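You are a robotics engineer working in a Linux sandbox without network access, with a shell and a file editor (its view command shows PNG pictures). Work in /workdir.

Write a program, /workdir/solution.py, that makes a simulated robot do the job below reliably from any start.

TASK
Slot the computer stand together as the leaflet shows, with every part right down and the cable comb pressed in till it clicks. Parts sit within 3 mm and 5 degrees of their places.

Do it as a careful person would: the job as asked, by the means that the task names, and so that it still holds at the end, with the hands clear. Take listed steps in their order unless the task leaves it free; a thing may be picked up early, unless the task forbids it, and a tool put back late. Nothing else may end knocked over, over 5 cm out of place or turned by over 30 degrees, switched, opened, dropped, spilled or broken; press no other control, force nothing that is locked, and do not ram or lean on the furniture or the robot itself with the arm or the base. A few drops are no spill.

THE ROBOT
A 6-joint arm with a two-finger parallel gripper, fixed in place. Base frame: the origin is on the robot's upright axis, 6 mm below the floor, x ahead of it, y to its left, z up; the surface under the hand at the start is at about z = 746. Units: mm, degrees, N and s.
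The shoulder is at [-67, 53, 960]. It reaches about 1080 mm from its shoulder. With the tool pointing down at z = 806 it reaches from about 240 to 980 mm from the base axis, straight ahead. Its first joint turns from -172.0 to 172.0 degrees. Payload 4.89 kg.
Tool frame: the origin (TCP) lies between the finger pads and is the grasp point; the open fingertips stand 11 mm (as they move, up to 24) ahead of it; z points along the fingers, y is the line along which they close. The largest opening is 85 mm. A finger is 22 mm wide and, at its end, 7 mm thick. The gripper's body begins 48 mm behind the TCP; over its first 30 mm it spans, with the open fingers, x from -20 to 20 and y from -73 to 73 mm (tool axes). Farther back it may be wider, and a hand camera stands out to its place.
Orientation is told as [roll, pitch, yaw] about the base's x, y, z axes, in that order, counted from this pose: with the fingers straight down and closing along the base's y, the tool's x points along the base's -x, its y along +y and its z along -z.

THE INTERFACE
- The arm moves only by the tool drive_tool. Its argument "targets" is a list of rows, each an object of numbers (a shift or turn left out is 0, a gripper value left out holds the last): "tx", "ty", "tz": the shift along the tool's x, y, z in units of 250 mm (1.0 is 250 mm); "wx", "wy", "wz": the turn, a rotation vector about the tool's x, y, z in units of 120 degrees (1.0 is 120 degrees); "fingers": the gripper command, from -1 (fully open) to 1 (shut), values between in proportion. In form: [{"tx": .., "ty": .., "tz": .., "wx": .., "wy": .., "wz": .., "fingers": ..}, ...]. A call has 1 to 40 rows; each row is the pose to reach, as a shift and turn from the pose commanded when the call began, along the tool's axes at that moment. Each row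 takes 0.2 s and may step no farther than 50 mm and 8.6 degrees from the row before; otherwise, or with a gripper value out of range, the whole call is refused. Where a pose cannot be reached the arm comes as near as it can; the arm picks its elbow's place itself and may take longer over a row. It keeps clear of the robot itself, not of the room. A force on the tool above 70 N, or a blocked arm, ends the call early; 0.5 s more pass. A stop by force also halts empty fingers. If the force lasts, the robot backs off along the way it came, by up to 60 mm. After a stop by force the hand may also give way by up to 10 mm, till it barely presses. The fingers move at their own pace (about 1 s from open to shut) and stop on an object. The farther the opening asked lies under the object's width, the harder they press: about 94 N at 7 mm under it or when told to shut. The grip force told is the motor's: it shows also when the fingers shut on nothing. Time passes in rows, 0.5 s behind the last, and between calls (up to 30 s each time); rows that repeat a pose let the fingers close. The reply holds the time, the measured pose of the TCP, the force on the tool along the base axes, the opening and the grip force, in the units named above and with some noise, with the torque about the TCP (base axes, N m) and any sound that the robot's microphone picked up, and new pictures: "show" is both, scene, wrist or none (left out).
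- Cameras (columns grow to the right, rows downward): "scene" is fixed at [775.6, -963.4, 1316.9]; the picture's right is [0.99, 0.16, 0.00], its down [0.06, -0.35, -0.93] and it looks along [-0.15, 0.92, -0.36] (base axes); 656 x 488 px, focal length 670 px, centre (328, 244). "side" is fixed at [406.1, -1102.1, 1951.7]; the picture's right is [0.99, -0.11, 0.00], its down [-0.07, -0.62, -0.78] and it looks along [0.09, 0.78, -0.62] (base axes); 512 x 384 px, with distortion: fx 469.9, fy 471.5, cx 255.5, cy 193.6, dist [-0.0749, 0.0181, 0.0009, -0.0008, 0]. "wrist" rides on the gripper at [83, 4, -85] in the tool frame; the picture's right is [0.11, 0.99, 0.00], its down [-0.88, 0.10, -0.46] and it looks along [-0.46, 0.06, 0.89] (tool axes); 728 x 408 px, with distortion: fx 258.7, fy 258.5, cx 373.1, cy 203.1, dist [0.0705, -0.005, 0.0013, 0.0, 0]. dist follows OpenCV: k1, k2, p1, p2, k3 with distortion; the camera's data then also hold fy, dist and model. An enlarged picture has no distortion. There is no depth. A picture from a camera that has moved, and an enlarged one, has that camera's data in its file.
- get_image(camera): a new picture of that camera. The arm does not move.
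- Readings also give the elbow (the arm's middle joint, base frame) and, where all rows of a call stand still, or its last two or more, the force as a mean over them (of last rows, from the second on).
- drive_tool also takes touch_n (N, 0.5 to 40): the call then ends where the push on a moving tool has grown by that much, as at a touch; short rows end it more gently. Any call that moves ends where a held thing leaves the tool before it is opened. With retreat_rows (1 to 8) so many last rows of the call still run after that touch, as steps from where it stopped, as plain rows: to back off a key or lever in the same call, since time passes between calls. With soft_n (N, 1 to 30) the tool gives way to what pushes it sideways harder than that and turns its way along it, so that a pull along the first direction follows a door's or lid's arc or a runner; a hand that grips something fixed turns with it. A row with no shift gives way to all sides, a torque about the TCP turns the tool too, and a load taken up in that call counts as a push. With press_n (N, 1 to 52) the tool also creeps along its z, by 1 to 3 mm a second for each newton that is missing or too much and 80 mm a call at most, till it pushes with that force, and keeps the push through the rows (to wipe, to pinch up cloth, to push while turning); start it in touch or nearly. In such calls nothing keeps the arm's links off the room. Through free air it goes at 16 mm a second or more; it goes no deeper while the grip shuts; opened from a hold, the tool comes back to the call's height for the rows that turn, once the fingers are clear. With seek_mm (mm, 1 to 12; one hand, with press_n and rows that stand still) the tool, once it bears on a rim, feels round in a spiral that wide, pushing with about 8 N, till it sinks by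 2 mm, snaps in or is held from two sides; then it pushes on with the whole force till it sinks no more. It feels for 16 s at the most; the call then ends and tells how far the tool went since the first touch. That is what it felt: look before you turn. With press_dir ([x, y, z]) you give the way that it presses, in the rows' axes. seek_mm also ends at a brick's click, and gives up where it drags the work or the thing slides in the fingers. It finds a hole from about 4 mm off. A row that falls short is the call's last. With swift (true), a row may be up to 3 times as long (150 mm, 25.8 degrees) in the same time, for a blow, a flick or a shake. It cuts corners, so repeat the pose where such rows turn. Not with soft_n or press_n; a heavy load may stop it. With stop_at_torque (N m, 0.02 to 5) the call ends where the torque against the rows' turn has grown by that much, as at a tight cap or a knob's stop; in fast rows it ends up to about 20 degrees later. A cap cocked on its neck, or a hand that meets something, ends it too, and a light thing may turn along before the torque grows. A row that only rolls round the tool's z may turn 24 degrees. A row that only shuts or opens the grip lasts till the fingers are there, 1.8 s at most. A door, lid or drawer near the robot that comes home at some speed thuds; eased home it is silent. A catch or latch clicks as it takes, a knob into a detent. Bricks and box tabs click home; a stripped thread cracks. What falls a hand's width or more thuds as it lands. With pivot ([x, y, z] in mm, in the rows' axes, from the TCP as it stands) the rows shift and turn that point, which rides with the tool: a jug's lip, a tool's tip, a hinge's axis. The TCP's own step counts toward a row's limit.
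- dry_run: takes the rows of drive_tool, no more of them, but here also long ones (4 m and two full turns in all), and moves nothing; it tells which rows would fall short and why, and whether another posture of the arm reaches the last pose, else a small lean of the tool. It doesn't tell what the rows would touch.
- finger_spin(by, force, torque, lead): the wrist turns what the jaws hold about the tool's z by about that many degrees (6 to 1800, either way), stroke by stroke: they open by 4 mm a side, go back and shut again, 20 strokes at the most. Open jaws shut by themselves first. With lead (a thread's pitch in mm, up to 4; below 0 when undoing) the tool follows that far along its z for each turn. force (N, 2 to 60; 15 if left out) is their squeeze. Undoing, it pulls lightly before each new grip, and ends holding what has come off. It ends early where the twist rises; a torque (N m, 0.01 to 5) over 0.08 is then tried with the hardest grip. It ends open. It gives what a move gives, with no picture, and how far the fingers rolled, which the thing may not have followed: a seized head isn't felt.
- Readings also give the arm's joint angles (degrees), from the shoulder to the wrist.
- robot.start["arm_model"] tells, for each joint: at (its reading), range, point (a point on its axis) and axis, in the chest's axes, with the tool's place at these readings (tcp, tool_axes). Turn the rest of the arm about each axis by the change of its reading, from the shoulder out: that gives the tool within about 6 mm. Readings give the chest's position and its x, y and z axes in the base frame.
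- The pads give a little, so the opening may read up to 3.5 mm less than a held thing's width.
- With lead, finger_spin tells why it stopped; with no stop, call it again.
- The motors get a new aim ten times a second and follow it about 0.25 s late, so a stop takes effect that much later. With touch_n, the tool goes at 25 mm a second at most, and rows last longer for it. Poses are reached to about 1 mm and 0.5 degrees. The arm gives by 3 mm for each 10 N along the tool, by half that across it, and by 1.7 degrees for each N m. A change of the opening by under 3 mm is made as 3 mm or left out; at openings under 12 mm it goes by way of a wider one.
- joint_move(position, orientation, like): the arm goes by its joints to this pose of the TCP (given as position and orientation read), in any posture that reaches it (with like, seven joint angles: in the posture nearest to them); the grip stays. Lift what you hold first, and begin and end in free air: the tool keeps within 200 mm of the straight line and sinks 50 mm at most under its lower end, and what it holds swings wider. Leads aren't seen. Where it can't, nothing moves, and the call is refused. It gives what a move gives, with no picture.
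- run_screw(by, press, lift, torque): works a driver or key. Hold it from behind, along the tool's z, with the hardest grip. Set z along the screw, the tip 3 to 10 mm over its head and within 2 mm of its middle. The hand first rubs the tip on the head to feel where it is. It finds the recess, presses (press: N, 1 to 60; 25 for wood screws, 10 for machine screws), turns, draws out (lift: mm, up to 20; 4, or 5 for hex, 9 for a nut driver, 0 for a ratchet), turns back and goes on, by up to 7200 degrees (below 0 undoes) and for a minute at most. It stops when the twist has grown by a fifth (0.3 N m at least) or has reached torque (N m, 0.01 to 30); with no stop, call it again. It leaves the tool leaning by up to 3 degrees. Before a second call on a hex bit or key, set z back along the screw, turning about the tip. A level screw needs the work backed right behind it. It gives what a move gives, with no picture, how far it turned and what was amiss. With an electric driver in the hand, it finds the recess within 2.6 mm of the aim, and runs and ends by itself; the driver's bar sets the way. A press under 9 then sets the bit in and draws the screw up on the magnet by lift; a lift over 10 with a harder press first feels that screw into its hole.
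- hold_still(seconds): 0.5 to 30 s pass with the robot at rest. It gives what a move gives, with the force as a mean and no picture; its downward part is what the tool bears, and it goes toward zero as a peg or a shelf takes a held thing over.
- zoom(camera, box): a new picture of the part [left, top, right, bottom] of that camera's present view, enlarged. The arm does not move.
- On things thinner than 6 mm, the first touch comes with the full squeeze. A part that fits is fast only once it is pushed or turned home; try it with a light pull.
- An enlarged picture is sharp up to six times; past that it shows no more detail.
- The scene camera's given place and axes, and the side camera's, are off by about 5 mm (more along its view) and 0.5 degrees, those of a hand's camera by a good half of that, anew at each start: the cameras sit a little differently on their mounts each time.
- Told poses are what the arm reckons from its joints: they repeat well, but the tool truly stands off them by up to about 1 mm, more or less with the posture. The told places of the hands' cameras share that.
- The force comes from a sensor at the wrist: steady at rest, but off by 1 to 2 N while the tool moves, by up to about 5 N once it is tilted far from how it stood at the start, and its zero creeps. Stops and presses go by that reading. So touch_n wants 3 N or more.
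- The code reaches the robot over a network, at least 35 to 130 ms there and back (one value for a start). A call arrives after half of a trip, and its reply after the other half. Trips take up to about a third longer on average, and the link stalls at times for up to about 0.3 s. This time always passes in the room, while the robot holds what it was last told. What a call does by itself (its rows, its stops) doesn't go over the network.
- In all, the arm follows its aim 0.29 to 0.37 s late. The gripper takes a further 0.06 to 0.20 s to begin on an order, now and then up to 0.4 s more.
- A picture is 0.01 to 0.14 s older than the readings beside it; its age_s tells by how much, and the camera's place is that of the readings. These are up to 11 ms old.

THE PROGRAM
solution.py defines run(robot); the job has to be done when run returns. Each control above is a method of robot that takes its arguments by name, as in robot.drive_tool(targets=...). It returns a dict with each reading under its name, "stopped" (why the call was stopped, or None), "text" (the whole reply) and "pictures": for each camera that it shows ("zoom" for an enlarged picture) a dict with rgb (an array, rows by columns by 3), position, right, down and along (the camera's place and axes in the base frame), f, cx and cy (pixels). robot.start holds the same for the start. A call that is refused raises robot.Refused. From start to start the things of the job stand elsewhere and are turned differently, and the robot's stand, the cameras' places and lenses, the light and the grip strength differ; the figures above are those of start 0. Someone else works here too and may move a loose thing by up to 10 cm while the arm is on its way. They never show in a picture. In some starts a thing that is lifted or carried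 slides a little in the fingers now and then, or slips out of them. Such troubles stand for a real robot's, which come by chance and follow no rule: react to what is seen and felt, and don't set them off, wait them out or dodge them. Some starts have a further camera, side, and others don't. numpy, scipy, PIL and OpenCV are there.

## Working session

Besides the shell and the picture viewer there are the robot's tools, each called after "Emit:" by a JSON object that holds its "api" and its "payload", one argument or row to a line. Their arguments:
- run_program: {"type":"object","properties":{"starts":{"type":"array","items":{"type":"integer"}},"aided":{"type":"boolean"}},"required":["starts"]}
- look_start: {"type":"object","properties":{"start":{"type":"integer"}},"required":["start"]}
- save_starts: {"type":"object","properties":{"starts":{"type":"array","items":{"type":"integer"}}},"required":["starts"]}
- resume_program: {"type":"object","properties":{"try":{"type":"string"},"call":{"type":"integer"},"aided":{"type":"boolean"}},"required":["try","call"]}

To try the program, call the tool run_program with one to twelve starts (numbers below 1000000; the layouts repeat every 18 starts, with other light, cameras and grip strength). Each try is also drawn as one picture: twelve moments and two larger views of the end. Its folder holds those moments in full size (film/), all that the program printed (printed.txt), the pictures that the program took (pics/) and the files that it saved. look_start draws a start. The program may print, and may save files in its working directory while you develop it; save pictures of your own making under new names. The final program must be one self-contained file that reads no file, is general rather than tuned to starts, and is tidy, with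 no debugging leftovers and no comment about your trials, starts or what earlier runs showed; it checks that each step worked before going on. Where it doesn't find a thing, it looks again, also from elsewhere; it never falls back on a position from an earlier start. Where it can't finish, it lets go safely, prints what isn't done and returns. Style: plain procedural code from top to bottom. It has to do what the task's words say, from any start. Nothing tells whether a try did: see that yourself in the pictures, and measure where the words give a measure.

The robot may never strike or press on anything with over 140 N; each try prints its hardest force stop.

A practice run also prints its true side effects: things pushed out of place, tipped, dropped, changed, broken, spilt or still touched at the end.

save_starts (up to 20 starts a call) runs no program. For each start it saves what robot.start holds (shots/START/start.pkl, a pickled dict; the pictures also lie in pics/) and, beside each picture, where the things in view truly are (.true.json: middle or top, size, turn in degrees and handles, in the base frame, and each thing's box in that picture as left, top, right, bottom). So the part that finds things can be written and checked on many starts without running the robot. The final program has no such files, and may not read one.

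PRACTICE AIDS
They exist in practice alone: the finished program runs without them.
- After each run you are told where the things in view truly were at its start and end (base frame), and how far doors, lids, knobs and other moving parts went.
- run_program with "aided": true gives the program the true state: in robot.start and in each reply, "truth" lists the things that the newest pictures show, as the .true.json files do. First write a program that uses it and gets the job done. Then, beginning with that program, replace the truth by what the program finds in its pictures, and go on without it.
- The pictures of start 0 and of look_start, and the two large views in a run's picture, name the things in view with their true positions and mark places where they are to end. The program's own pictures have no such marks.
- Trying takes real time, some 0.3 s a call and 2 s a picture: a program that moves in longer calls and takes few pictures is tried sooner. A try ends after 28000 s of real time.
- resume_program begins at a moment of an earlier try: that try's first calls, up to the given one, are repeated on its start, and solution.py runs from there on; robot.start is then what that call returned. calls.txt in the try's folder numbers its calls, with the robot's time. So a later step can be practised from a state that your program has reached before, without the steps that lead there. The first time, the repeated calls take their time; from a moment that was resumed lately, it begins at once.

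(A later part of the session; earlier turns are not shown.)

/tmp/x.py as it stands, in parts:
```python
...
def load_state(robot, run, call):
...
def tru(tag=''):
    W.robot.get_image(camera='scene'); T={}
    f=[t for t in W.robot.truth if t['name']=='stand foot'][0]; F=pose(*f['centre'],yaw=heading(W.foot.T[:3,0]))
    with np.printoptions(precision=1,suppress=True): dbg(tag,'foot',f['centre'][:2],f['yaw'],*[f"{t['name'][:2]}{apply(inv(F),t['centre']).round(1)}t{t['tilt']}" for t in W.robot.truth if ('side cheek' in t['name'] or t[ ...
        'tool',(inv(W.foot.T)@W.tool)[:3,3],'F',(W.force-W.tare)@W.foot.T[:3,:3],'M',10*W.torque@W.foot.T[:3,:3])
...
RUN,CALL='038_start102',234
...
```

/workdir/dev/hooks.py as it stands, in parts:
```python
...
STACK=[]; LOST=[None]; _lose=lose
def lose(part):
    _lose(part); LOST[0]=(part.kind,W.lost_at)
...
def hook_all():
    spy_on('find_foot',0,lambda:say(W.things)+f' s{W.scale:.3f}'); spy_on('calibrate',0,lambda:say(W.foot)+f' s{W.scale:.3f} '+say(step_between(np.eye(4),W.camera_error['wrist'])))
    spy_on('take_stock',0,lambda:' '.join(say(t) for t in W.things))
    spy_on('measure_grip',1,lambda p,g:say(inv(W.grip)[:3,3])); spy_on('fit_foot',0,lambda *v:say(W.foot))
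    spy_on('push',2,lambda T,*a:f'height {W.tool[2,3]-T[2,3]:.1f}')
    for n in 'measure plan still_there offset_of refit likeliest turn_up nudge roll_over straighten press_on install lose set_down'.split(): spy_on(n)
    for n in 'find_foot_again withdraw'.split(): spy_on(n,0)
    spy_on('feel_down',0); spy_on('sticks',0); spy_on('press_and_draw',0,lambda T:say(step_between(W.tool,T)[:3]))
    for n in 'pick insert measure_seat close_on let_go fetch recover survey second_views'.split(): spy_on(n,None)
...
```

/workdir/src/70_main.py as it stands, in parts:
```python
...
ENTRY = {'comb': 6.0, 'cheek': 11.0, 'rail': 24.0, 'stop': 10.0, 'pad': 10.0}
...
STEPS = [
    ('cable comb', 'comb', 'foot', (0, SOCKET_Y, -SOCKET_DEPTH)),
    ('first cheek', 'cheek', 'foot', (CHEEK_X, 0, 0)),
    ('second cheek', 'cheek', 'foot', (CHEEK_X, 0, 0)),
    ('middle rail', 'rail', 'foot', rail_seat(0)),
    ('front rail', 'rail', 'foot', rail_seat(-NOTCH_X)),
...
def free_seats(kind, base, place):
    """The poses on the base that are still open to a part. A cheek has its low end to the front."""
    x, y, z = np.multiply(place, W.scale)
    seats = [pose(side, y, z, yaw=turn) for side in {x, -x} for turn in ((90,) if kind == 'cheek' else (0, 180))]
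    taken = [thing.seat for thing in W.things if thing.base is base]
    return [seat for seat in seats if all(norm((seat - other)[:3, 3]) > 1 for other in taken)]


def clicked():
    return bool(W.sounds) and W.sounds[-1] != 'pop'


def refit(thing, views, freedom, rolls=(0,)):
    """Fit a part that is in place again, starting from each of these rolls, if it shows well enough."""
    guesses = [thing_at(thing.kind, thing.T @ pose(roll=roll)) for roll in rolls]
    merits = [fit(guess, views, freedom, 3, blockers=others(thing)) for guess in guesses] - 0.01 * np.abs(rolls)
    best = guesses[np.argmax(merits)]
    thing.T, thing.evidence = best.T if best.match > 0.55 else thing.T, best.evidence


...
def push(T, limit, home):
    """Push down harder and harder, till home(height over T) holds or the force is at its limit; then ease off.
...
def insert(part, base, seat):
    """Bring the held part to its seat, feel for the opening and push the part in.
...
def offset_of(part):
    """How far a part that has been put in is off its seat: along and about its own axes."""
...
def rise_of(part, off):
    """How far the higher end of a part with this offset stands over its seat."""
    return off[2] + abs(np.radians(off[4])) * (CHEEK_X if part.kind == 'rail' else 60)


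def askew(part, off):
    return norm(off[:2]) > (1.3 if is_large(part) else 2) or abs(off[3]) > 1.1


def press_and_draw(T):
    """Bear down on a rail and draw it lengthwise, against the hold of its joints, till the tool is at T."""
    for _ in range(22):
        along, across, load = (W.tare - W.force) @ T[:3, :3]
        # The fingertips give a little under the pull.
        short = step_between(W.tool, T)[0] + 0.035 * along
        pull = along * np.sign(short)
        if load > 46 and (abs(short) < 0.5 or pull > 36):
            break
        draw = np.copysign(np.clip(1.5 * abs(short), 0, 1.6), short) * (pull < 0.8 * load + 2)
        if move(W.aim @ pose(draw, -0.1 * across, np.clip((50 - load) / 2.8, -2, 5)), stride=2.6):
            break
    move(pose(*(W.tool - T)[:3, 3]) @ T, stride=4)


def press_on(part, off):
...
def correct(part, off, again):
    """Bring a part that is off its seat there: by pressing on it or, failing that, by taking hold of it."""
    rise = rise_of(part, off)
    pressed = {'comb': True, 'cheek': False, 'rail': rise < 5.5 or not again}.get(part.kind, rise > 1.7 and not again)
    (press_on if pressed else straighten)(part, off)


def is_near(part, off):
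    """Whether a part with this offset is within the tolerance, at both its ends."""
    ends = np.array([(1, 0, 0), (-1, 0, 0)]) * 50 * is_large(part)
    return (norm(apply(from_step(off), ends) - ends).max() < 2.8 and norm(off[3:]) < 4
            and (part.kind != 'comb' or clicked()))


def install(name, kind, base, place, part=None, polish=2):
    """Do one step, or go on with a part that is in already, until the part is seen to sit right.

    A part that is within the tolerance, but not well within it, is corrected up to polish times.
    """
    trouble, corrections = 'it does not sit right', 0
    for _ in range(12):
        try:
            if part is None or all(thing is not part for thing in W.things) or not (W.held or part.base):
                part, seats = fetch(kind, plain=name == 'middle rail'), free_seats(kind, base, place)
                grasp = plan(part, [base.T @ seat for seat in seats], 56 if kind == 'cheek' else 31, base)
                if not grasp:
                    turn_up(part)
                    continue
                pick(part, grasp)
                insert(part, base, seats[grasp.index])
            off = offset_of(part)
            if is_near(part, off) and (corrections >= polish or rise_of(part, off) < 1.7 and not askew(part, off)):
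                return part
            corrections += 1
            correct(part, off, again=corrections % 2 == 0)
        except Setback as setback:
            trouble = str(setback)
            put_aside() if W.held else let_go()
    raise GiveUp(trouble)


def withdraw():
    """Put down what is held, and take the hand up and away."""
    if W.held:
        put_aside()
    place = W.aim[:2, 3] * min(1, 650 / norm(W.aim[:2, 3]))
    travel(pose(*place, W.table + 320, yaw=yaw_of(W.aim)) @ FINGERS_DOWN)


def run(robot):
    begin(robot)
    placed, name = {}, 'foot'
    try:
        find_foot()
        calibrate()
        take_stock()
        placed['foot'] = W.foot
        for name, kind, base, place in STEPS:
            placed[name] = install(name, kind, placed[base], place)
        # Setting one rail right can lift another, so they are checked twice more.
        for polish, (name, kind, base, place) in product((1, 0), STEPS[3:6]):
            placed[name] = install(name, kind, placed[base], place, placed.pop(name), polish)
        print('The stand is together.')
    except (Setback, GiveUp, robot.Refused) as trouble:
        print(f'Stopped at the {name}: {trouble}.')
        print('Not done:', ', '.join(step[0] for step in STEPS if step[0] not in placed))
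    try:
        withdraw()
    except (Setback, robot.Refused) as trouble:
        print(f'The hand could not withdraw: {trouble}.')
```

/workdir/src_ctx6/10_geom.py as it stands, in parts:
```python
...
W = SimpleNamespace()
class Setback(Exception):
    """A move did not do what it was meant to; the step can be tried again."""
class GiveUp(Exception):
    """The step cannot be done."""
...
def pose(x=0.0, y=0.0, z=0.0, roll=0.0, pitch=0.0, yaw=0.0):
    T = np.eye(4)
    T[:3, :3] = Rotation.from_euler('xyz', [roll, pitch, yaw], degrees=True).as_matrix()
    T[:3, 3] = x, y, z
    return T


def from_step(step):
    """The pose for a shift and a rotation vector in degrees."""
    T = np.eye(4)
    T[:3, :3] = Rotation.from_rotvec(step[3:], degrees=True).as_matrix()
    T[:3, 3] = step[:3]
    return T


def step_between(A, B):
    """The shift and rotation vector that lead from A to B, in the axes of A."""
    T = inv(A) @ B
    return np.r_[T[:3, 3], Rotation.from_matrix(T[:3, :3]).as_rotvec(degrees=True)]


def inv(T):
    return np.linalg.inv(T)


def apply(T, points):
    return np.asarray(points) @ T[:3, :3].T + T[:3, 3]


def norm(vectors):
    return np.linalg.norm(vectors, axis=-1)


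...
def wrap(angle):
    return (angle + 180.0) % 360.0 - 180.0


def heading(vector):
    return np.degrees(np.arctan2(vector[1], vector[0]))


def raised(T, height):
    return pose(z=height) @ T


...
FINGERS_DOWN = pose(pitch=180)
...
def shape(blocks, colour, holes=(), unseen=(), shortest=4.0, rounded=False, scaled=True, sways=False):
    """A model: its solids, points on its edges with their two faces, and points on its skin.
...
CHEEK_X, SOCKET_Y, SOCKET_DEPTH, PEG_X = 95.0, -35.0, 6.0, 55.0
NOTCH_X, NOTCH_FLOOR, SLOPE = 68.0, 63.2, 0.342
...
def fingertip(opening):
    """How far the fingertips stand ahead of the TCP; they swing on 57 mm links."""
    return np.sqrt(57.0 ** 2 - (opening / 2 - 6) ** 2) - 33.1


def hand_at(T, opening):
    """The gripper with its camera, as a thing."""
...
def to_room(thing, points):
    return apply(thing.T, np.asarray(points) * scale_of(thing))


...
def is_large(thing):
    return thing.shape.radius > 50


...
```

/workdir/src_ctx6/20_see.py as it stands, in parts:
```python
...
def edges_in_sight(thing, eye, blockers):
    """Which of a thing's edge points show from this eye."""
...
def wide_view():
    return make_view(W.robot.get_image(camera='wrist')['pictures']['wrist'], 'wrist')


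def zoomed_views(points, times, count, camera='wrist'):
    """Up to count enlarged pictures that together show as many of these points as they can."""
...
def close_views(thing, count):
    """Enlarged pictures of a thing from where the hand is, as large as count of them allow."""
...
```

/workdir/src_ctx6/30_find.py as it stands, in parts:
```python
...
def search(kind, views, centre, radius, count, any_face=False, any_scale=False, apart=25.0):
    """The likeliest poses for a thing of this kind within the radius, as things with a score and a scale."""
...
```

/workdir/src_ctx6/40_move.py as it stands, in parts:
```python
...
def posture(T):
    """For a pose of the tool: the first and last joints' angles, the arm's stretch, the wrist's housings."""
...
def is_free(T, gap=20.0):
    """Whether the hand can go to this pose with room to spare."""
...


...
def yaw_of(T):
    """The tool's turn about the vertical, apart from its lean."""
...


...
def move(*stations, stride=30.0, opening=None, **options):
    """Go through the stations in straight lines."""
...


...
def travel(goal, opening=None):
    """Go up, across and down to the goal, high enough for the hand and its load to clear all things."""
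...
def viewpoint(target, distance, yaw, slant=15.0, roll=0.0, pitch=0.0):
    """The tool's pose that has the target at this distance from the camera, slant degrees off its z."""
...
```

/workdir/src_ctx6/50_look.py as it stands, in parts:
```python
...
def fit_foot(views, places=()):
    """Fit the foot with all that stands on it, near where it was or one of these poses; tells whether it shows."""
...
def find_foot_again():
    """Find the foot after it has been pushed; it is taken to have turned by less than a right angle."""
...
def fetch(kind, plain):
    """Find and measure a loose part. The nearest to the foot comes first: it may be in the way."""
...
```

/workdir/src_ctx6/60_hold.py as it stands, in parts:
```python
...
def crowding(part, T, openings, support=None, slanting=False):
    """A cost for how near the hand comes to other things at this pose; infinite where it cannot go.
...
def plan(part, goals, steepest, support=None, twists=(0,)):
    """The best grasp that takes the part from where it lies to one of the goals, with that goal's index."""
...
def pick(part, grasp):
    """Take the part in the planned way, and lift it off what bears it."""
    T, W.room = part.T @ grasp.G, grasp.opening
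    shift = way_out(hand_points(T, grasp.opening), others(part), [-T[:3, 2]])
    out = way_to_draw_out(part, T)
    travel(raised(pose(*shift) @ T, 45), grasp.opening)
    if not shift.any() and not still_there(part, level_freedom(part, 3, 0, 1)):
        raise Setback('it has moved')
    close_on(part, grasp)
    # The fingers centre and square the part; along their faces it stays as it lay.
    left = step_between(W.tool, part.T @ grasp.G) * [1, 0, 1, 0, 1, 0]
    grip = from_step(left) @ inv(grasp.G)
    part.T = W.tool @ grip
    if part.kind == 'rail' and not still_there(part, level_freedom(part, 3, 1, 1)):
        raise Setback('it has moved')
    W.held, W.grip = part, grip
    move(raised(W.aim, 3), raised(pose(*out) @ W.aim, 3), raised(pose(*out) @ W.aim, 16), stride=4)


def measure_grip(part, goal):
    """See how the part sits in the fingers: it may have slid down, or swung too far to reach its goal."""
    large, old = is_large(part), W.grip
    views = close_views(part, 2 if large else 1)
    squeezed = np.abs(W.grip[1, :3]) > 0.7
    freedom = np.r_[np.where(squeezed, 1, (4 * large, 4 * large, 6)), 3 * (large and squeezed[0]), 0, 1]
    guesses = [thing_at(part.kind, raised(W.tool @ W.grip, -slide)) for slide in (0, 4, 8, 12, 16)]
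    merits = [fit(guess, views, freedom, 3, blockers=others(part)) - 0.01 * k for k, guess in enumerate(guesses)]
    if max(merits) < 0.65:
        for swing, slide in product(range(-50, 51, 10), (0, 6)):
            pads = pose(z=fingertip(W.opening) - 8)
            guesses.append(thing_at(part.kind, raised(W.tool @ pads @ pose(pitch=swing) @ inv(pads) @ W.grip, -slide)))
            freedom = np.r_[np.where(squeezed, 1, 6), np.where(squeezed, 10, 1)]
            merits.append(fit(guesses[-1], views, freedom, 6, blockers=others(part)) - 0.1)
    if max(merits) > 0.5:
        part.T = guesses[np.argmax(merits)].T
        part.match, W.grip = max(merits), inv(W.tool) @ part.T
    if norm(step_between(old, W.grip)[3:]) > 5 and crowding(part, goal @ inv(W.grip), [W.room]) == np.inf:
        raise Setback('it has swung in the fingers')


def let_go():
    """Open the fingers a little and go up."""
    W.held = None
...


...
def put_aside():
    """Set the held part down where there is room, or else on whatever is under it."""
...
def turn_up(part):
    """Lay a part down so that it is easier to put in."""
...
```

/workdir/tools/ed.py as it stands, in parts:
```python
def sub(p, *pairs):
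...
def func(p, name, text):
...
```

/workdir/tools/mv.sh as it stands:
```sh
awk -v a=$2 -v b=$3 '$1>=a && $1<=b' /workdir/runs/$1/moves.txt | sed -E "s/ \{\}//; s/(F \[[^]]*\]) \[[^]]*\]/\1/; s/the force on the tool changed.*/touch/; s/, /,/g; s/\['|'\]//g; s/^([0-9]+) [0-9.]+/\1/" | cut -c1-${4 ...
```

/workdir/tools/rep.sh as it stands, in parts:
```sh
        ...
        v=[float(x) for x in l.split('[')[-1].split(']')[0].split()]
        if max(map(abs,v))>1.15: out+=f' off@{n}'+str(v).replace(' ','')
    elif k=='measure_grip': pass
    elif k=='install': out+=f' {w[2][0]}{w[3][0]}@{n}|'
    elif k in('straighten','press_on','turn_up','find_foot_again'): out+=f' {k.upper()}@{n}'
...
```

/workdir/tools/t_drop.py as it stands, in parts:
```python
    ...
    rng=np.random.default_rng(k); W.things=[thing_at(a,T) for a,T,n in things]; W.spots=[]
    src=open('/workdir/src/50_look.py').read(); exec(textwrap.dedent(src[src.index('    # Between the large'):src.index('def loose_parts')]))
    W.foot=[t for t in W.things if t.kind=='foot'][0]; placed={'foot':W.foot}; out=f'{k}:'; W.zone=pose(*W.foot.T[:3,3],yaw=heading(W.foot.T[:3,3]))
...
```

```bash
cd /workdir && awk '$1>=303 && $1<=525' runs/047_start102/dbg.txt | grep -v "measure \|plan\|still_there\|measure_grip" | cut -c1-150 | sed -E 's/ s0\.[0-9]+//'; sh tools/mv.sh 047_start102 435 451;  sh tools/mv.sh 047_start102 468 515
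```

```text
318       fit_foot -> True foot(579,300,754 l0 m0.95 h0.79 e0.50 true-0-0+0)
319       refit rail(619,246,806 l0 m0.91 h0.87 e0.93 true-1-1+3)
321     feel_down -> -0.3
325     push <663,277,854.7> 42 -> True height -1.0
334     fit_foot -> True foot(579,300,754 l0 m0.87 h0.73 e0.39 true-0-0+0)
334   offset_of stop(664,278,829 l0 m0.84 true-0+0-1) -> [-0.8 -0.2 -0.   0.  -0.   0. ]
334 install first stop -> stop(664,278,829 l0 m0.84 true-0+0-1)
350       fit_foot -> True foot(579,300,753 l0 m0.79 h0.69 e0.66 true-0-0+1)
351       refit rail(620,246,806 l0 m0.91 h0.87 e0.93 true-1+0-0)
353     feel_down -> 0.2
356     push <575,215,853.6> 42 -> True height 0.2
365     fit_foot -> True foot(579,300,753 l0 m0.87 h0.65 e0.67 true-0-0+1)
365   offset_of stop(575,214,828 l0 m0.87 true-0+1+0) -> [-0.5  0.2 -0.   0.  -0.  -0. ]
365 install second stop -> stop(575,214,828 l0 m0.87 true-0+1+0) 3s
380       fit_foot -> True foot(579,300,753 l0 m0.67 h0.57 e0.78 true+0+0+1)
381       refit rail(542,357,852 l0 m0.92 h0.84 e0.91 true+1+0+0)
383     feel_down -> 0.4
387     push <586,389,888.9> 42 -> True height 0.1
396     fit_foot -> True foot(579,300,753 l0 m0.79 h0.67 e0.78 true+0-0+1)
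396   offset_of pad(587,389,865 l0 m0.80 true+0+0+0) -> [-0.1 -0.1 -0.   0.   0.  -0.2]
396 install first pad -> pad(587,389,865 l0 m0.80 true+0+0+0) 4s
411       fit_foot -> True foot(579,300,753 l0 m0.81 h0.79 e0.80 true-0+0+1)
412       refit rail(543,357,852 l0 m0.92 h0.84 e0.91 true-0+0+0)
414     feel_down -> 0.1
417     push <499,326,889.8> 42 -> True height 0.1
426     fit_foot -> True foot(579,300,753 l0 m0.76 h0.75 e0.75 true-0+0+1)
426   offset_of pad(499,325,864 l0 m0.77 true+0+1+1) -> [-0.2  0.  -0.   0.  -0.  -0.2]
426 install second pad -> pad(499,325,864 l0 m0.77 true+0+1+1)
434     fit_foot -> True foot(579,300,753 l0 m0.91 h0.68 e0.72 true-0-0+1)
434   offset_of rail(581,301,829 l0 m0.92 h0.15 e0.90 true-0+1+0) -> [ 2.4 -0.2  0.3 -0.   0.   0.2]
442     press_and_draw [0.6 0.3 0.4]
450     press_and_draw [0.6 0.3 0.7]
451   press_on rail(581,301,829 l0 m0.92 h0.15 e0.90 true-0-0+0)
459     fit_foot -> True foot(579,300,753 l0 m0.85 h0.77 e0.32 true+0-0+1)
459   offset_of rail(580,301,829 l0 m0.92 h0.15 e0.90 true+1-0+0) -> [ 1.8 -0.1  0.4 -0.   0.1  0.3]
459 install middle rail -> rail(580,301,829 l0 m0.92 h0.15 e0.90 true+1-0+0) 3s
467     fit_foot -> True foot(579,300,753 l0 m0.73 h0.72 e0.78 true-0-0+1)
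467   offset_of rail(618,245,806 l1 m0.91 h0.87 e0.93 true+1+1+0) -> [ 0.3 -0.3  0.6 -0.  -0.9  0.3]
474     press_and_draw [ 0.3 -0.1  0.6]
475   press_on rail(618,245,806 l1 m0.91 h0.87 e0.93 true+1+1+0)
483     fit_foot -> True foot(579,300,753 l0 m0.72 h0.60 e0.74 true+0-0+1)
483   offset_of rail(620,246,805 l0 m0.91 h0.87 e0.93 true-1-0+1) -> [ 2.5 -0.4  0.  -0.   0.4  0.1]
483 install front rail -> rail(620,246,805 l0 m0.91 h0.87 e0.93 true-1-0+1)
491     fit_foot -> True foot(579,300,753 l0 m0.70 h0.82 e0.69 true-0-0+1)
491   offset_of rail(543,357,852 l0 m0.92 h0.84 e0.91 true+0+0+0) -> [ 2.6 -0.1  0.1 -0.  -0.3  0.2]
498     press_and_draw [ 0.4 -0.   0.5]
499   press_on rail(543,357,852 l0 m0.92 h0.84 e0.91 true+0+0+0)
507     fit_foot -> True foot(579,300,753 l0 m0.69 h0.75 e0.41 true-0-0+1)
507   offset_of rail(543,357,851 l0 m0.92 h0.84 e0.91 true-0-0+1) -> [ 3.1 -0.   0.  -0.  -0.3  0.2]
514     press_and_draw [ 0.2 -0.4  0.4]
515   press_on rail(543,357,851 l0 m0.92 h0.84 e0.91 true-0+1+1)
523     fit_foot -> True foot(579,300,753 l0 m0.72 h0.74 e0.67 true+0-0+1)
523   offset_of rail(543,357,851 l0 m0.92 h0.84 e0.91 true-0+1+1) -> [ 3.5 -0.1  0.  -0.  -0.2  0.2]
435 press_on 10 [645.7,346.5,894.1] [0.0,0.0,35.0] F [0.1,-0.5,-0.1] w 0.0 22.2 j7 -15.7 []
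436 press_on 11 {'touch_n': 5} [646.0,346.7,864.4] [0.0,0.0,35.0] F [0.3,-0.5,0.5] w 0.0 22.1 j7 -15.7 ["stopped in row 11: touch
437 press_and_draw 3 [645.9,346.7,864.4] [-0.1,-0.1,35.0] F [1.1,-0.4,10.2] w 0.0 21.4 j7 -15.7 []
438 press_and_draw 3 [644.6,345.6,864.1] [-0.1,-0.2,35.0] F [0.8,-1.0,19.9] w 0.0 20.7 j7 -15.7 []
439 press_and_draw 2 [643.9,345.3,863.9] [0.0,-0.2,35.0] F [-1.6,0.6,28.3] w 0.0 20.8 j7 -15.8 []
440 press_and_draw 2 [644.3,345.6,863.9] [-0.1,-0.3,35.0] F [-4.3,-2.0,39.2] w 0.0 20.8 j7 -15.7 []
441 press_and_draw 2 [644.6,345.7,864.0] [-0.2,-0.4,35.0] F [-4.1,-2.1,47.2] w 0.0 20.7 j7 -15.7 []
442 press_and_draw 6 [644.7,345.7,864.2] [0.0,0.0,35.0] F [0.4,-0.4,0.2] w 0.0 22.4 j7 -15.7 []
443 press_on 3 [644.4,345.5,904.1] [0.0,0.0,35.0] F [0.2,-0.7,-0.6] w 0.0 21.8 j7 -15.7 []
444 press_on 12 [513.9,254.4,894.2] [0.0,0.0,35.0] F [0.3,-0.3,-0.4] w 0.0 21.6 j7 -20.6 []
445 press_on 11 {'touch_n': 5} [514.4,254.4,864.4] [0.0,0.0,35.0] F [0.5,-0.2,0.9] w 0.0 20.3 j7 -20.6 []
446 press_and_draw 2 [514.6,254.5,864.4] [0.0,0.0,35.0] F [-2.1,-0.6,12.3] w 0.0 20.8 j7 -20.6 []
447 press_and_draw 2 [514.6,254.5,864.3] [-0.1,-0.1,35.0] F [-2.3,-1.0,23.9] w 0.0 21.3 j7 -20.6 []
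448 press_and_draw 2 [514.7,254.6,864.3] [-0.1,-0.2,35.0] F [-4.9,-1.1,36.3] w 0.0 21.2 j7 -20.6 []
449 press_and_draw 2 [514.8,254.7,864.2] [-0.2,-0.3,35.0] F [-4.6,-1.2,48.1] w 0.0 21.4 j7 -20.5 []
450 press_and_draw 6 [514.9,254.7,864.5] [0.0,0.0,35.0] F [0.5,-0.2,0.5] w 0.0 22.1 j7 -20.6 []
451 press_on 3 [514.5,254.9,904.5] [0.0,0.0,35.0] F [0.5,-0.4,-1.3] w 0.0 22.2 j7 -20.6 []
468 press_on 12 [552.2,199.9,870.6] [0.0,0.0,35.0] F [0.3,-0.3,-0.1] w 0.0 24.1 j7 -27.5 []
469 press_on 11 {'touch_n': 5} [552.8,200.0,841.5] [0.0,0.0,35.0] F [0.2,-0.1,2.5] w 0.0 21.0 j7 -27.5 []
470 press_and_draw 2 [552.8,200.1,841.3] [-0.1,-0.1,35.0] F [-0.5,0.1,14.2] w 0.0 21.5 j7 -27.5 []
471 press_and_draw 2 [552.8,200.0,841.3] [-0.1,-0.1,35.0] F [-3.5,-0.4,26.7] w 0.0 21.2 j7 -27.4 []
472 press_and_draw 2 [552.7,200.0,841.2] [-0.2,-0.3,35.0] F [-3.7,0.0,38.3] w 0.0 21.0 j7 -27.4 []
473 press_and_draw 2 [552.7,200.0,841.1] [-0.2,-0.3,35.0] F [-6.0,-0.5,48.2] w 0.0 21.1 j7 -27.4 []
474 press_and_draw 5 [552.9,200.0,841.4] [0.0,0.0,35.0] F [-0.3,-0.7,3.0] w 0.0 21.0 j7 -27.5 []
475 press_on 3 [552.3,200.0,881.2] [0.0,0.0,35.0] F [0.0,-0.5,-0.3] w 0.0 23.7 j7 -27.5 []
476 offset_of 12 [676.0,300.8,948.4] [0.1,-0.1,5.2] F [0.1,-0.7,-0.1] w 49.6 0.2 j7 9.5 []
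480 offset_of 11 [697.6,240.6,948.7] [-0.1,-0.1,34.9] F [0.3,-0.2,0.0] w 49.6 0.1 j7 -25.5 []
484 offset_of 14 [565.0,435.3,994.7] [-0.1,-0.1,34.9] F [0.3,-1.2,-0.2] w 49.6 0.1 j7 -5.7 []
488 offset_of 10 [621.8,353.4,994.6] [-0.1,-0.1,34.8] F [0.0,-0.2,-0.2] w 49.6 0.1 j7 -14.3 []
492 press_on 12 [475.4,309.9,916.8] [-0.1,-0.1,34.9] F [0.4,0.0,-0.4] w 0.0 25.0 j7 -13.1 []
493 press_on 11 {'touch_n': 5} [475.8,310.1,887.5] [-0.1,-0.1,34.9] F [0.3,-0.4,0.5] w 0.0 25.0 j7 -13.1 ["stopped in row 11: touch
494 press_and_draw 2 [475.7,310.1,887.3] [-0.2,-0.2,34.8] F [0.8,-0.2,12.1] w 0.0 21.4 j7 -13.0 []
495 press_and_draw 2 [475.7,310.1,887.2] [-0.2,-0.2,34.8] F [-1.7,-1.2,24.2] w 0.0 21.1 j7 -13.0 []
496 press_and_draw 2 [475.7,310.2,887.2] [-0.2,-0.3,34.8] F [-4.3,-2.1,36.0] w 0.0 20.7 j7 -13.0 []
497 press_and_draw 2 [475.8,310.3,887.1] [-0.2,-0.3,34.8] F [-6.4,-3.2,48.4] w 0.0 21.1 j7 -12.9 []
498 press_and_draw 5 [475.9,310.2,887.4] [-0.1,-0.1,34.9] F [0.3,-0.1,1.0] w 0.0 24.8 j7 -13.1 []
499 press_on 3 [475.3,310.1,926.9] [-0.1,-0.1,34.9] F [0.7,-0.8,-0.4] w 0.0 24.9 j7 -13.1 []
500 offset_of 12 [565.3,434.4,994.3] [-0.1,0.0,34.9] F [0.2,-0.8,-0.4] w 50.0 0.0 j7 -5.7 []
504 offset_of 10 [622.0,352.5,994.4] [-0.1,-0.1,34.8] F [0.1,-0.2,-0.1] w 50.0 0.0 j7 -14.4 []
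508 press_on 12 [475.0,310.1,916.5] [-0.1,0.0,34.8] F [0.6,-0.6,-0.4] w 0.0 23.8 j7 -13.0 []
509 press_on 11 {'touch_n': 5} [475.3,310.3,887.4] [-0.1,0.0,34.8] F [-0.2,-0.7,1.3] w 0.0 21.7 j7 -13.0 []
510 press_and_draw 2 [475.3,310.3,887.2] [-0.1,-0.1,34.8] F [-2.4,-1.8,12.8] w 0.0 21.1 j7 -13.0 []
511 press_and_draw 2 [475.4,310.3,887.2] [-0.1,0.0,34.8] F [-7.9,-3.8,25.3] w 0.0 21.1 j7 -13.0 []
512 press_and_draw 2 [475.3,310.5,887.1] [-0.2,0.0,34.8] F [-10.3,-7.6,37.6] w 0.0 20.9 j7 -12.9 []
513 press_and_draw 2 [475.6,310.7,887.0] [-0.2,0.0,34.8] F [-14.1,-8.7,47.2] w 0.0 21.2 j7 -12.9 []
514 press_and_draw 5 [475.7,310.5,887.3] [-0.1,0.0,34.8] F [-0.2,-1.1,3.2] w 0.0 20.9 j7 -13.0 []
515 press_on 3 [475.0,310.5,926.4] [-0.1,-0.1,34.8] F [0.0,-0.5,-0.7] w 0.0 24.4 j7 -13.0 []
```

```bash
cd /workdir; awk '$1>=150 && $1<=300' runs/047_start104/dbg.txt | cut -c1-190 | sed -E 's/ s0\.[0-9]+//'; sh tools/mv.sh 047_start104 197 216 260
```

```text
150     fit_foot -> True foot(470,475,750 l0 m0.91 h0.75 e0.95 true+0+0+0)
150   offset_of comb(448,444,763 l0 m0.91 true+0+0-0) -> [ 0.4 -0.  -0.   0.   0.  -0.1]
150 install cable comb -> comb(448,444,763 l0 m0.91 true+0+0-0) 15s
156     measure cheek(144,591,809 l0 m0.72 h0.00 e0.61 true-1-0-0) -> True
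156   plan cheek(144,591,809 l0 m0.72 h0.00 e0.61 true-1-0-0) -> grasp at <9,0,76.4> w10 o26 tw0 #0
159     still_there cheek(144,591,809 l0 m0.79 h0.00 e0.59 true-1-0-0) -> True
169       fit_foot -> True foot(470,475,750 l0 m0.96 h0.83 e0.98 true-0+0-0)
171       measure_grip cheek(387,534,847 l0 m0.80 h0.00 e0.59 true+0-0-1) [ 8.2  0.1 76.3]
173     feel_down -> 7.6
178     push <393,541,835.6> 42 -> True height 0.3
189     fit_foot -> True foot(470,475,750 l0 m0.81 h0.69 e0.74 true+0+0-0)
189   offset_of cheek(388,534,811 l0 m0.80 h0.00 e0.59 true-1+1-1) -> [-0.  -0.4  0.5 -0.3  0.4 -0.2]
189 install first cheek -> cheek(388,534,811 l0 m0.80 h0.00 e0.59 true-1+1-1) 3s
195     measure cheek(100,623,810 l0 m0.81 h0.00 e0.65 true-0+0-1) -> True
195   plan cheek(100,623,810 l0 m0.81 h0.00 e0.65 true-0+0-1) -> grasp at <9,0,73.2> w10 o26 tw0 #0
198     still_there cheek(100,622,810 l0 m0.83 h0.00 e0.69 true+0+1-1) -> True
209       fit_foot -> True foot(469,475,750 l0 m0.89 h0.72 e0.93 true+1+0-0)
211       measure_grip cheek(552,415,848 l0 m0.83 h0.00 e0.69 true+3-1-36) [ 8.5  0.  73.8]
212       lose cheek(552,413,846 l1 m0.83 h0.00 e0.69 true+3-0-36)
212       !! feel_down Setback it slipped out of the fingers
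227       likeliest cheek -> [cheek(555,413,811 l4 m0.74 h0.00 e0.68 true-0-0-0)] 8s
233       measure cheek(555,413,811 l4 m0.83 h0.00 e0.68 true-0+0+0) -> True
239     measure cheek(555,413,811 l4 m0.84 h0.00 e0.70 true-0-0+0) -> True
239   plan cheek(555,413,811 l4 m0.84 h0.00 e0.70 true-0-0+0) -> grasp at <9,0,73.2> w10 o26 tw0 #0
242     still_there cheek(555,413,811 l4 m0.81 h0.00 e0.62 true-0+0+0) -> True
252       fit_foot -> False foot(469,475,750 l0 m0.89 h0.72 e0.93 true+3-2+25)
261         fit_foot -> False foot(469,475,750 l0 m0.89 h0.72 e0.93 true-80+41+10)
270         fit_foot -> False foot(469,475,750 l0 m0.89 h0.72 e0.93 true-80+41+10)
270         !! find_foot_again Setback the foot was lost
274     measure_grip cheek(470,280,832 l0 m0.80 h0.00 e0.62 true-0-0-0) [ 8.1 -0.2 78.3]
281   set_down <470,280,755.6>
287     measure cheek(469,280,806 l0 m0.74 h0.00 e0.55 true+1+0-2) -> True
287   plan cheek(469,280,806 l0 m0.74 h0.00 e0.55 true+1+0-2) -> grasp at <9,0,73.2> w10 o26 tw0 #0
290     still_there cheek(468,280,806 l0 m0.78 h0.00 e0.56 true+2-0-2) -> True
300       fit_foot -> False foot(469,475,750 l0 m0.89 h0.72 e0.93 true-80+41+10)
199 close_on 3 [104.8,629.0,862.6] [0.2,-0.5,53.9] F [0.6,0.3,-0.1] w 25.9 0.0 j7 19.7 []
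200 close_on 9 {'touch_n': 5} [104.8,629.1,832.4] [0.2,-0.5,53.9] F [1.3,0.5,0.2] w 25.9 0.1 j7 19.7 []
201 close_on 1 [104.8,629.2,832.6] [0.2,-0.5,53.9] F [1.0,0.7,-0.1] w 25.9 0.0 j7 19.7 []
202 close_on 1 [104.8,629.2,832.5] [0.3,-0.5,54.4] F [1.0,0.4,0.0] w 9.5 64.5 j7 19.2 []
203 pick 6 [104.8,629.3,848.2] [0.2,-0.5,54.4] F [0.4,0.8,-2.2] w 9.5 64.3 j7 19.2 []
204 measure_seat 20 [477.9,458.4,968.0] [0.1,-0.1,54.0] F [0.6,0.8,-2.0] w 9.5 64.0 j7 -18.8 []
205 measure_seat 10 [557.0,421.6,870.2] [0.1,-0.2,53.9] F [1.1,0.6,1.6] w 7.9 55.7 j7 -25.6 []
212 feel_down 3 [556.5,419.8,869.1] [-0.4,-1.1,53.7] F [-9.8,-10.3,44.1] w 0.0 54.3 j7 -25.4 []
213 let_go 1 [556.6,419.5,869.5] [-0.4,-1.1,53.7] F [0.9,0.2,-0.7] w 25.9 0.0 j7 -25.5 []
214 let_go 2 [556.4,421.5,863.9] [0.2,-0.3,54.2] F [0.8,0.2,-0.7] w 25.9 0.0 j7 -25.9 []
215 let_go 3 [556.7,421.4,908.6] [0.2,-0.3,54.2] F [0.4,0.6,-1.2] w 25.9 0.0 j7 -25.9 []
216 second_views 17 [495.8,117.1,1010.6] [-0.2,0.2,13.6] F [0.6,0.9,-0.3] w 84.8 0.1 j7 -15.7 []
```

View /workdir/runs/047_start104/film.png

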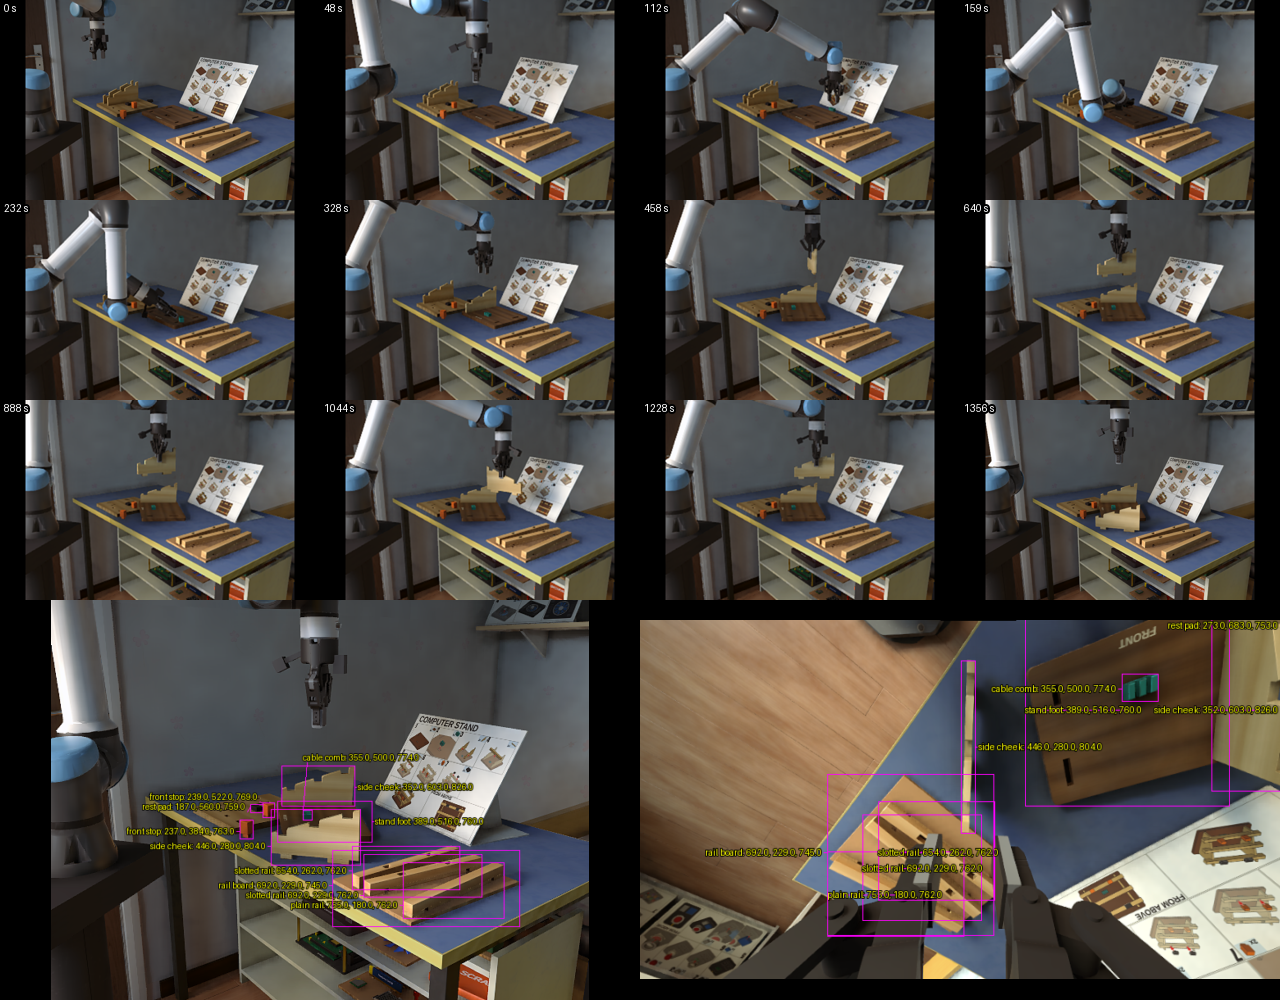

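```bash
cd /workdir && cp -r src src_ctx7 && python3 - <<'E'
import re,glob,numpy as np,collections
D=collections.defaultdict(list)
for f in glob.glob('runs/047_*/moves.txt')+glob.glob('runs/038_*/moves.txt'):
    L=open(f).read().splitlines(); tare=0
    for a,b in zip(L,L[1:]):
        F=eval(re.search(r' F (\[[^]]*\])',a).group(1)); w=float(re.search(r' w (\S+)',a).group(1))
        if "'close_on'] 3 " in a: tare=F[2]
        if "'pick'" in a and "'measure_seat'" in b: D['pick',round(w/5)*5].append(F[2]-tare)
        if "'feel_down'" in a and 'touch_n' not in a: D['still',round(w/5)*5].append(F[2]-tare)
for k,v in sorted(D.items()): print(k,len(v),np.percentile(v,[0,5,50,95,100]).round(1))
E
sh tools/mv.sh 047_start104 243 251
```

```text
('pick', 10) 53 [-12.   -2.7  -1.5  -0.8   0.4]
('pick', 15) 5 [-1.9 -1.9 -1.4 -0.4 -0.3]
('pick', 20) 160 [-2.5 -2.  -1.1 -0.2  0.2]
('pick', 25) 2 [-1.3 -1.2 -0.8 -0.4 -0.3]
('pick', 30) 3 [-0.9 -0.8 -0.3  0.1  0.2]
('pick', 35) 3 [-1.5 -1.5 -1.2  0.1  0.2]
('still', 0) 1 [44.2 44.2 44.2 44.2 44.2]
('still', 10) 53 [-6.7 -4.  -0.9 -0.1  0.8]
('still', 15) 9 [-0.6 -0.6 -0.2  0.1  0.2]
('still', 20) 160 [-1.7 -1.2 -0.4  0.3  0.8]
('still', 25) 2 [-1.1 -1.1 -0.8 -0.6 -0.6]
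('still', 30) 3 [-0.5 -0.5 -0.2  0.2  0.2]
('still', 35) 6 [-0.7 -0.7 -0.4  0.1  0.2]
243 close_on 3 [561.6,419.0,861.9] [4.0,0.0,54.1] F [1.4,0.4,-0.4] w 25.9 0.0 j7 -27.4 []
244 close_on 9 {'touch_n': 5} [561.0,418.9,832.8] [3.9,0.0,54.1] F [0.7,0.1,-0.5] w 25.9 0.1 j7 -27.4 []
245 close_on 1 [561.1,418.9,832.9] [3.9,0.0,54.1] F [0.6,0.2,0.0] w 25.9 0.0 j7 -27.4 []
246 close_on 1 [561.1,418.9,832.9] [3.9,0.0,54.1] F [0.4,0.2,-0.1] w 9.5 64.7 j7 -27.4 []
247 pick 6 [561.6,418.8,845.1] [2.1,-0.2,54.1] F [0.1,0.3,-12.4] w 9.5 64.4 j7 -26.8 []
248 measure_seat 3 [557.1,421.4,869.5] [-0.6,0.0,54.1] F [0.2,0.1,-12.3] w 9.5 64.9 j7 -25.5 []
```

```bash
cd /workdir; grep -c "def set_upright" src/70_main.py; python3 - <<'E'
exec(open('tools/ed.py').read())
sub('60_hold.py',
"""    W.held, W.grip = part, grip
    move(raised(W.aim, 3), raised(pose(*out) @ W.aim, 3), raised(pose(*out) @ W.aim, 16), stride=4)
""",
"""    W.held, W.grip = part, grip
    way = [W.aim, raised(W.aim, 3), raised(pose(*out) @ W.aim, 3), raised(pose(*out) @ W.aim, 16)]
    move(*way[1:], way[-1], way[-1], stride=4)
    if (W.force - W.tare)[2] < -4.5:
        move(*way[2::-1], stride=4)
        W.held = None
        raise Setback('it is caught in something')
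""",
"""    views = close_views(part, 2 if large else 1)
    squeezed""",
"""    views = close_views(part, 2 if large else 1)
    move(W.aim)
    squeezed""")
func('70_main.py','measure_seat','''
def look_from(T, things, count):
    """Pictures of things on the stand from this pose of the tool, which follows the foot if that has moved."""
    station = inv(W.foot.T) @ T
    for last in (False, True):
        travel(W.foot.T @ station, None if W.held else 85)
        eye, blockers = (W.tool @ W.mount)[:3, 3], W.things + [hand_at(W.tool, W.opening)]
        points = [to_room(thing, thing.shape.points[edges_in_sight(thing, eye, [b for b in blockers if b is not thing])])
                  for thing in things]
        views = [wide_view()] + zoomed_views(np.concatenate(points), 2.2, count)
        if fit_foot(views) or last:
            return views
        find_foot_again()


def measure_cheek(cheek, views):
    refit(cheek, views, (0.1, 0.05, 0, 1, 0, 0.05), (0, 2.5, -2.5))


def measure_seat(part, base, seat):
    """From just above it, find the pose that the held part has to go to."""
    bearers = fitted_parts('cheek') if part.kind == 'rail' else [base]
    views = look_from(raised(base.T @ seat @ inv(W.grip), ENTRY[part.kind] + 25), bearers, 2 + is_large(part))
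    measure_grip(part, base.T @ seat)
    if part.kind != 'rail':
        if base is not W.foot:
            refit(base, views, (2, 1, 0.3, 0, 0, 0.3))
        return base.T @ seat
    # A rail goes where the notches of the two cheeks are, a hair away from their higher walls.
    for cheek in bearers:
        measure_cheek(cheek, views)
    goal = base.T @ seat
    hazy, clear = (apply(inv(goal) @ cheek.T, (seat[1, 3] - 0.2, 0, seat[2, 3] - 16))
                   for cheek in sorted(bearers, key=lambda cheek: cheek.evidence))
    x, y, _ = (hazy + clear) / 2
    # Once a rail ties them, both cheeks lean like the one that shows better.
    if fitted_parts('rail'):
        x = clear[0] - np.copysign(CHEEK_X * W.scale, clear[0])
    return goal @ pose(x, y, yaw=wrap(2 * heading(clear - hazy)) / 2)
''')
sub('50_look.py', '''def lose(part):''', '''def fitted_parts(kind):
    return [thing for thing in W.things if thing.kind == kind and thing.base]


def lose(part):''')
func('70_main.py','press_on','''
def touch(part, x, shift=0.0):
    """Set the shut fingertips on a part, x along it. Gives their pose were it not shifted so far off its seat."""
    goal, top = part.base.T @ part.seat, part.shape.skin[:, 2].max() * W.scale
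    poses = [goal @ pose(x + shift, 0, top + fingertip(0), yaw=yaw) @ FINGERS_DOWN for yaw in (0, 180)]
    T = min(poses, key=lambda T: crowding(part, T, [0], part.base) + abs(posture(T).last) / 100)
    if crowding(part, T, [0]) == np.inf:
        raise Setback('there is no room to press on it')
    travel(raised(T, 30), 0)
    move(T, stride=3, touch_n=5)
    return pose(*-shift * goal[:3, 0]) @ T


def press_on(part, off):
    """Press a part down. A rail is pressed at each cheek; the side to which the frame leans comes first."""
    if part.kind == 'rail':
        sway = off[0] * (abs(off[0]) > 2)
        first = np.copysign(90 * W.scale, sway or -off[4])
        press_and_draw(touch(part, first, sway))
        press_and_draw(touch(part, -first))
    else:
        push(touch(part, 0), 64 if part.kind == 'comb' else 42, lambda height: part.kind == 'comb' and clicked())
        move(raised(W.aim, 40), stride=15)


def sway_of(cheek):
    """How far a cheek's top leans along the foot, as seen from over that end of the foot."""
    end, turns = to_room(W.foot, (np.copysign(127, cheek.seat[0, 3]), 0, 50)), np.arange(-180, 180, 15)
    costs = np.abs(turns) / 250 + np.abs(np.sin(np.radians(yaw_of(W.aim) + turns - heading(W.foot.T[:3, 0]))))
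    poses = (viewpoint(end, distance, yaw_of(W.aim) + turn, 8)
             for turn in turns[np.argsort(costs)] for distance in (200, 230))
    T = next((T for T in poses if is_free(T)), W.aim)
    cheek.T = W.foot.T @ cheek.seat
    measure_cheek(cheek, look_from(T, [cheek, W.foot], 2))
    return apply(inv(W.foot.T) @ cheek.T, (0, 0, NOTCH_FLOOR + 16))[0] - cheek.seat[0, 3]


def set_upright():
    """The cheeks and rails sway in their joints under any push: draw them upright by the middle rail."""
    rail = min(fitted_parts('rail'), key=lambda rail: abs(rail.seat[1, 3]))
    for tolerance in (0.8, 0.8, 1.0, 1.2, 1.5, 1.8, 1.8):
        sway = np.mean([sway_of(cheek) for cheek in fitted_parts('cheek')])
        for part in sum(map(fitted_parts, ('rail', 'stop', 'pad')), []):
            part.T = pose(*sway * (part.kind == 'rail') * W.foot.T[:3, 0]) @ part.base.T @ part.seat
        if abs(sway) < tolerance:
            return
        press_and_draw(touch(rail, 0, sway * rail.seat[0, 0]))
    raise Setback('the frame does not stand upright')
''')
sub('70_main.py',
"""    move(pose(*(W.tool - T)[:3, 3]) @ T, stride=4)
""",
"""    move(pose(*(W.tool - T)[:3, 3]) @ T, stride=4)
    move(raised(W.aim, 40), stride=15)
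""",
"""    return norm(off[:2]) > (1.3 if is_large(part) else 2) or abs(off[3]) > 1.1
""",
"""    return part.kind != 'rail' and (norm(off[:2]) > (1.3 if is_large(part) else 2) or abs(off[3]) > 1.1)
""")
func('70_main.py','is_near','''
def is_near(part, off):
    """Whether a part with this offset is within the tolerance at both its ends, but for the frame's sway."""
    ends = np.array([(1, 0, 0), (-1, 0, 0)]) * {'cheek': 50, 'rail': 70}.get(part.kind, 0)
    sway = np.array([np.clip(off[0], -7, 7) * (part.kind == 'rail'), 0, 0])
    return (norm(apply(from_step(off), ends) - ends - sway).max() < 2.7 and norm(off[3:]) < 4
            and (part.kind != 'comb' or clicked()))


def has_fallen_in(part, goal):
    """Whether a loose part is caught in this seat."""
    off = step_between(goal, part.T)
    return (norm(off[:2]) < 6 and norm(off[3:]) < 12
            and -5 < 2 * off[2] - rise_of(part, off) < {'rail': 8}.get(part.kind, ENTRY[part.kind]) - 2)


def put_in(part, base, place):
    """Take a loose part to a free seat, or first to where it can be gripped for that."""
    seats = free_seats(part.kind, base, place)
    for seat in seats:
        if has_fallen_in(part, base.T @ seat):
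            part.base, part.seat = base, seat
            return
    grasp = plan(part, [base.T @ seat for seat in seats], 56 if part.kind == 'cheek' else 31, base)
    if not grasp:
        return turn_up(part)
    pick(part, grasp)
    insert(part, base, seats[grasp.index])
''')
func('70_main.py','install','''
def install(name, kind, base, place, part=None, polish=2):
    """Do one step, or go on with a part that is in already, until the part is seen to sit right.

    A part that is within the tolerance, but not well within it, is corrected up to polish times.
    """
    trouble, corrections = 'it does not sit right', 0
    for _ in range(14):
        try:
            if part is None or all(thing is not part for thing in fitted_parts(kind)):
                part = fetch(kind, plain=name == 'middle rail')
                put_in(part, base, place)
                if not part.base:
                    continue
            off = offset_of(part)
            if is_near(part, off) and (corrections >= polish or rise_of(part, off) < 1.7 and not askew(part, off)):
                return part
            corrections, W.disturbed = corrections + 1, True
            correct(part, off, again=corrections % 2 == 0)
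        except Setback as setback:
            trouble = str(setback)
            put_aside() if W.held else let_go()
    raise GiveUp(trouble)


def true_up(placed):
    """Get the frame upright with all its rails down; tells whether it is. Either can undo the other."""
    for polish in (1, 1, 0, 0, 0):
        W.disturbed = False
        try:
            set_upright()
        except Setback:
            W.disturbed = True
            let_go()
        for name, kind, base, place in STEPS:
            if kind == 'rail' and name in placed:
                placed[name] = install(name, kind, placed[base], place, placed.pop(name), polish)
        if not W.disturbed:
            return True
    return False
''')
sub('70_main.py',
"""            placed[name] = install(name, kind, placed[base], place)
        # Setting one rail right can lift another, so they are checked twice more.
        for polish, (name, kind, base, place) in product((1, 0), STEPS[3:6]):
            placed[name] = install(name, kind, placed[base], place, placed.pop(name), polish)
        print('The stand is together.')
""",
"""            placed[name] = install(name, kind, placed[base], place)
            if kind == 'rail':
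                true_up(placed)
        name = 'last check'
        print('The stand is together.' if true_up(placed) else 'Not done: all parts are in, but the frame leans.')
""")
sub('../dev/hooks.py', "'measure plan still_there", "'sway_of measure plan still_there", "'find_foot_again withdraw'", "'find_foot_again withdraw set_upright true_up'")
sub('../tools/rep.sh', "    elif k=='measure_grip': pass\n", "    elif k=='sway_of': out+=' ~'+l.split('-> ')[1].split()[0]\n    elif k=='true_up': out+=' T'+w[3][0]+'|'\n",
 "if max(map(abs,v))>1.15", "if max(map(abs,v[1:] if 'rail' in l else v))>1.45")
E
cat > dev/exp.py <<'EOF'
def _run(robot):
    load_state(robot, RUN, CALL); W.aim=W.tool
    R=sorted([t for t in W.things if t.kind=='rail'],key=lambda t:t.seat[1,3]); placed=dict(zip(('front rail','middle rail','rear rail'),R),foot=W.foot)
    _s=sway_of
    def s(c):
        r=_s(c); tru(); return r
    globals()['sway_of']=s
    true_up(placed)
EOF
sh tools/r.sh 047_start102 678
```

```text
0
```

Emit:
{"api": "resume_program", "payload": {
  "try": "047_start102",
  "call": 678,
  "aided": true
}}

```text
start 102: the program ran to its end; ended at 1543 s after 499 calls; force stops 0; side effects: none; picture: runs/048_start102/film.png
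truly, at the start (base frame, mm): stand foot middle [579.0, 300.0, 754.0], turned 35.0 degrees; side cheek middle [333.0, 598.0, 808.0], turned -23.0 degrees; side cheek middle [378.0, 578.0, 808.0], turned -23.0 degrees; slotted rail middle [821.0, 62.0, 765.0], turned -151.0 degrees; plain rail middle [790.0, 100.0, 765.0], turned 26.0 degrees; slotted rail middle [741.0, 174.0, 765.0], turned 24.0 degrees; front stop middle [264.0, 413.0, 765.0], turned -115.0 degrees; front stop middle [479.0, 536.0, 771.0], turned 157.0 degrees; rest pad middle [373.0, 311.0, 756.0], turned 85.0 degrees; rest pad middle [424.0, 559.0, 762.0], turned 157.0 degrees; cable comb middle [513.0, 645.0, 771.0], turned 85.0 degrees; rail board middle [781.0, 123.0, 749.0], turned -61.0 degrees
truly, at the end (base frame, mm): stand foot middle [579.0, 300.0, 754.0], turned 35.0 degrees; side cheek middle [504.0, 247.0, 809.0], turned 35.0 degrees; side cheek middle [658.0, 355.0, 809.0], turned 35.0 degrees; slotted rail middle [543.0, 357.0, 852.0], turned -145.0 degrees; plain rail middle [581.0, 302.0, 829.0], turned 35.0 degrees; slotted rail middle [620.0, 246.0, 806.0], turned 35.0 degrees; front stop middle [575.0, 214.0, 828.0], turned -145.0 degrees; front stop middle [664.0, 277.0, 828.0], turned -145.0 degrees; rest pad middle [588.0, 389.0, 865.0], turned 35.0 degrees; rest pad middle [498.0, 326.0, 865.0], turned -145.0 degrees; cable comb middle [599.0, 272.0, 765.0], turned 35.0 degrees; computer stand leaflet middle [812.0, 552.0, 878.0], turned -38.0 degrees; rail board middle [781.0, 123.0, 749.0], turned -61.0 degrees; cheek rack middle [410.0, 565.0, 753.0], turned -23.0 degrees
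```

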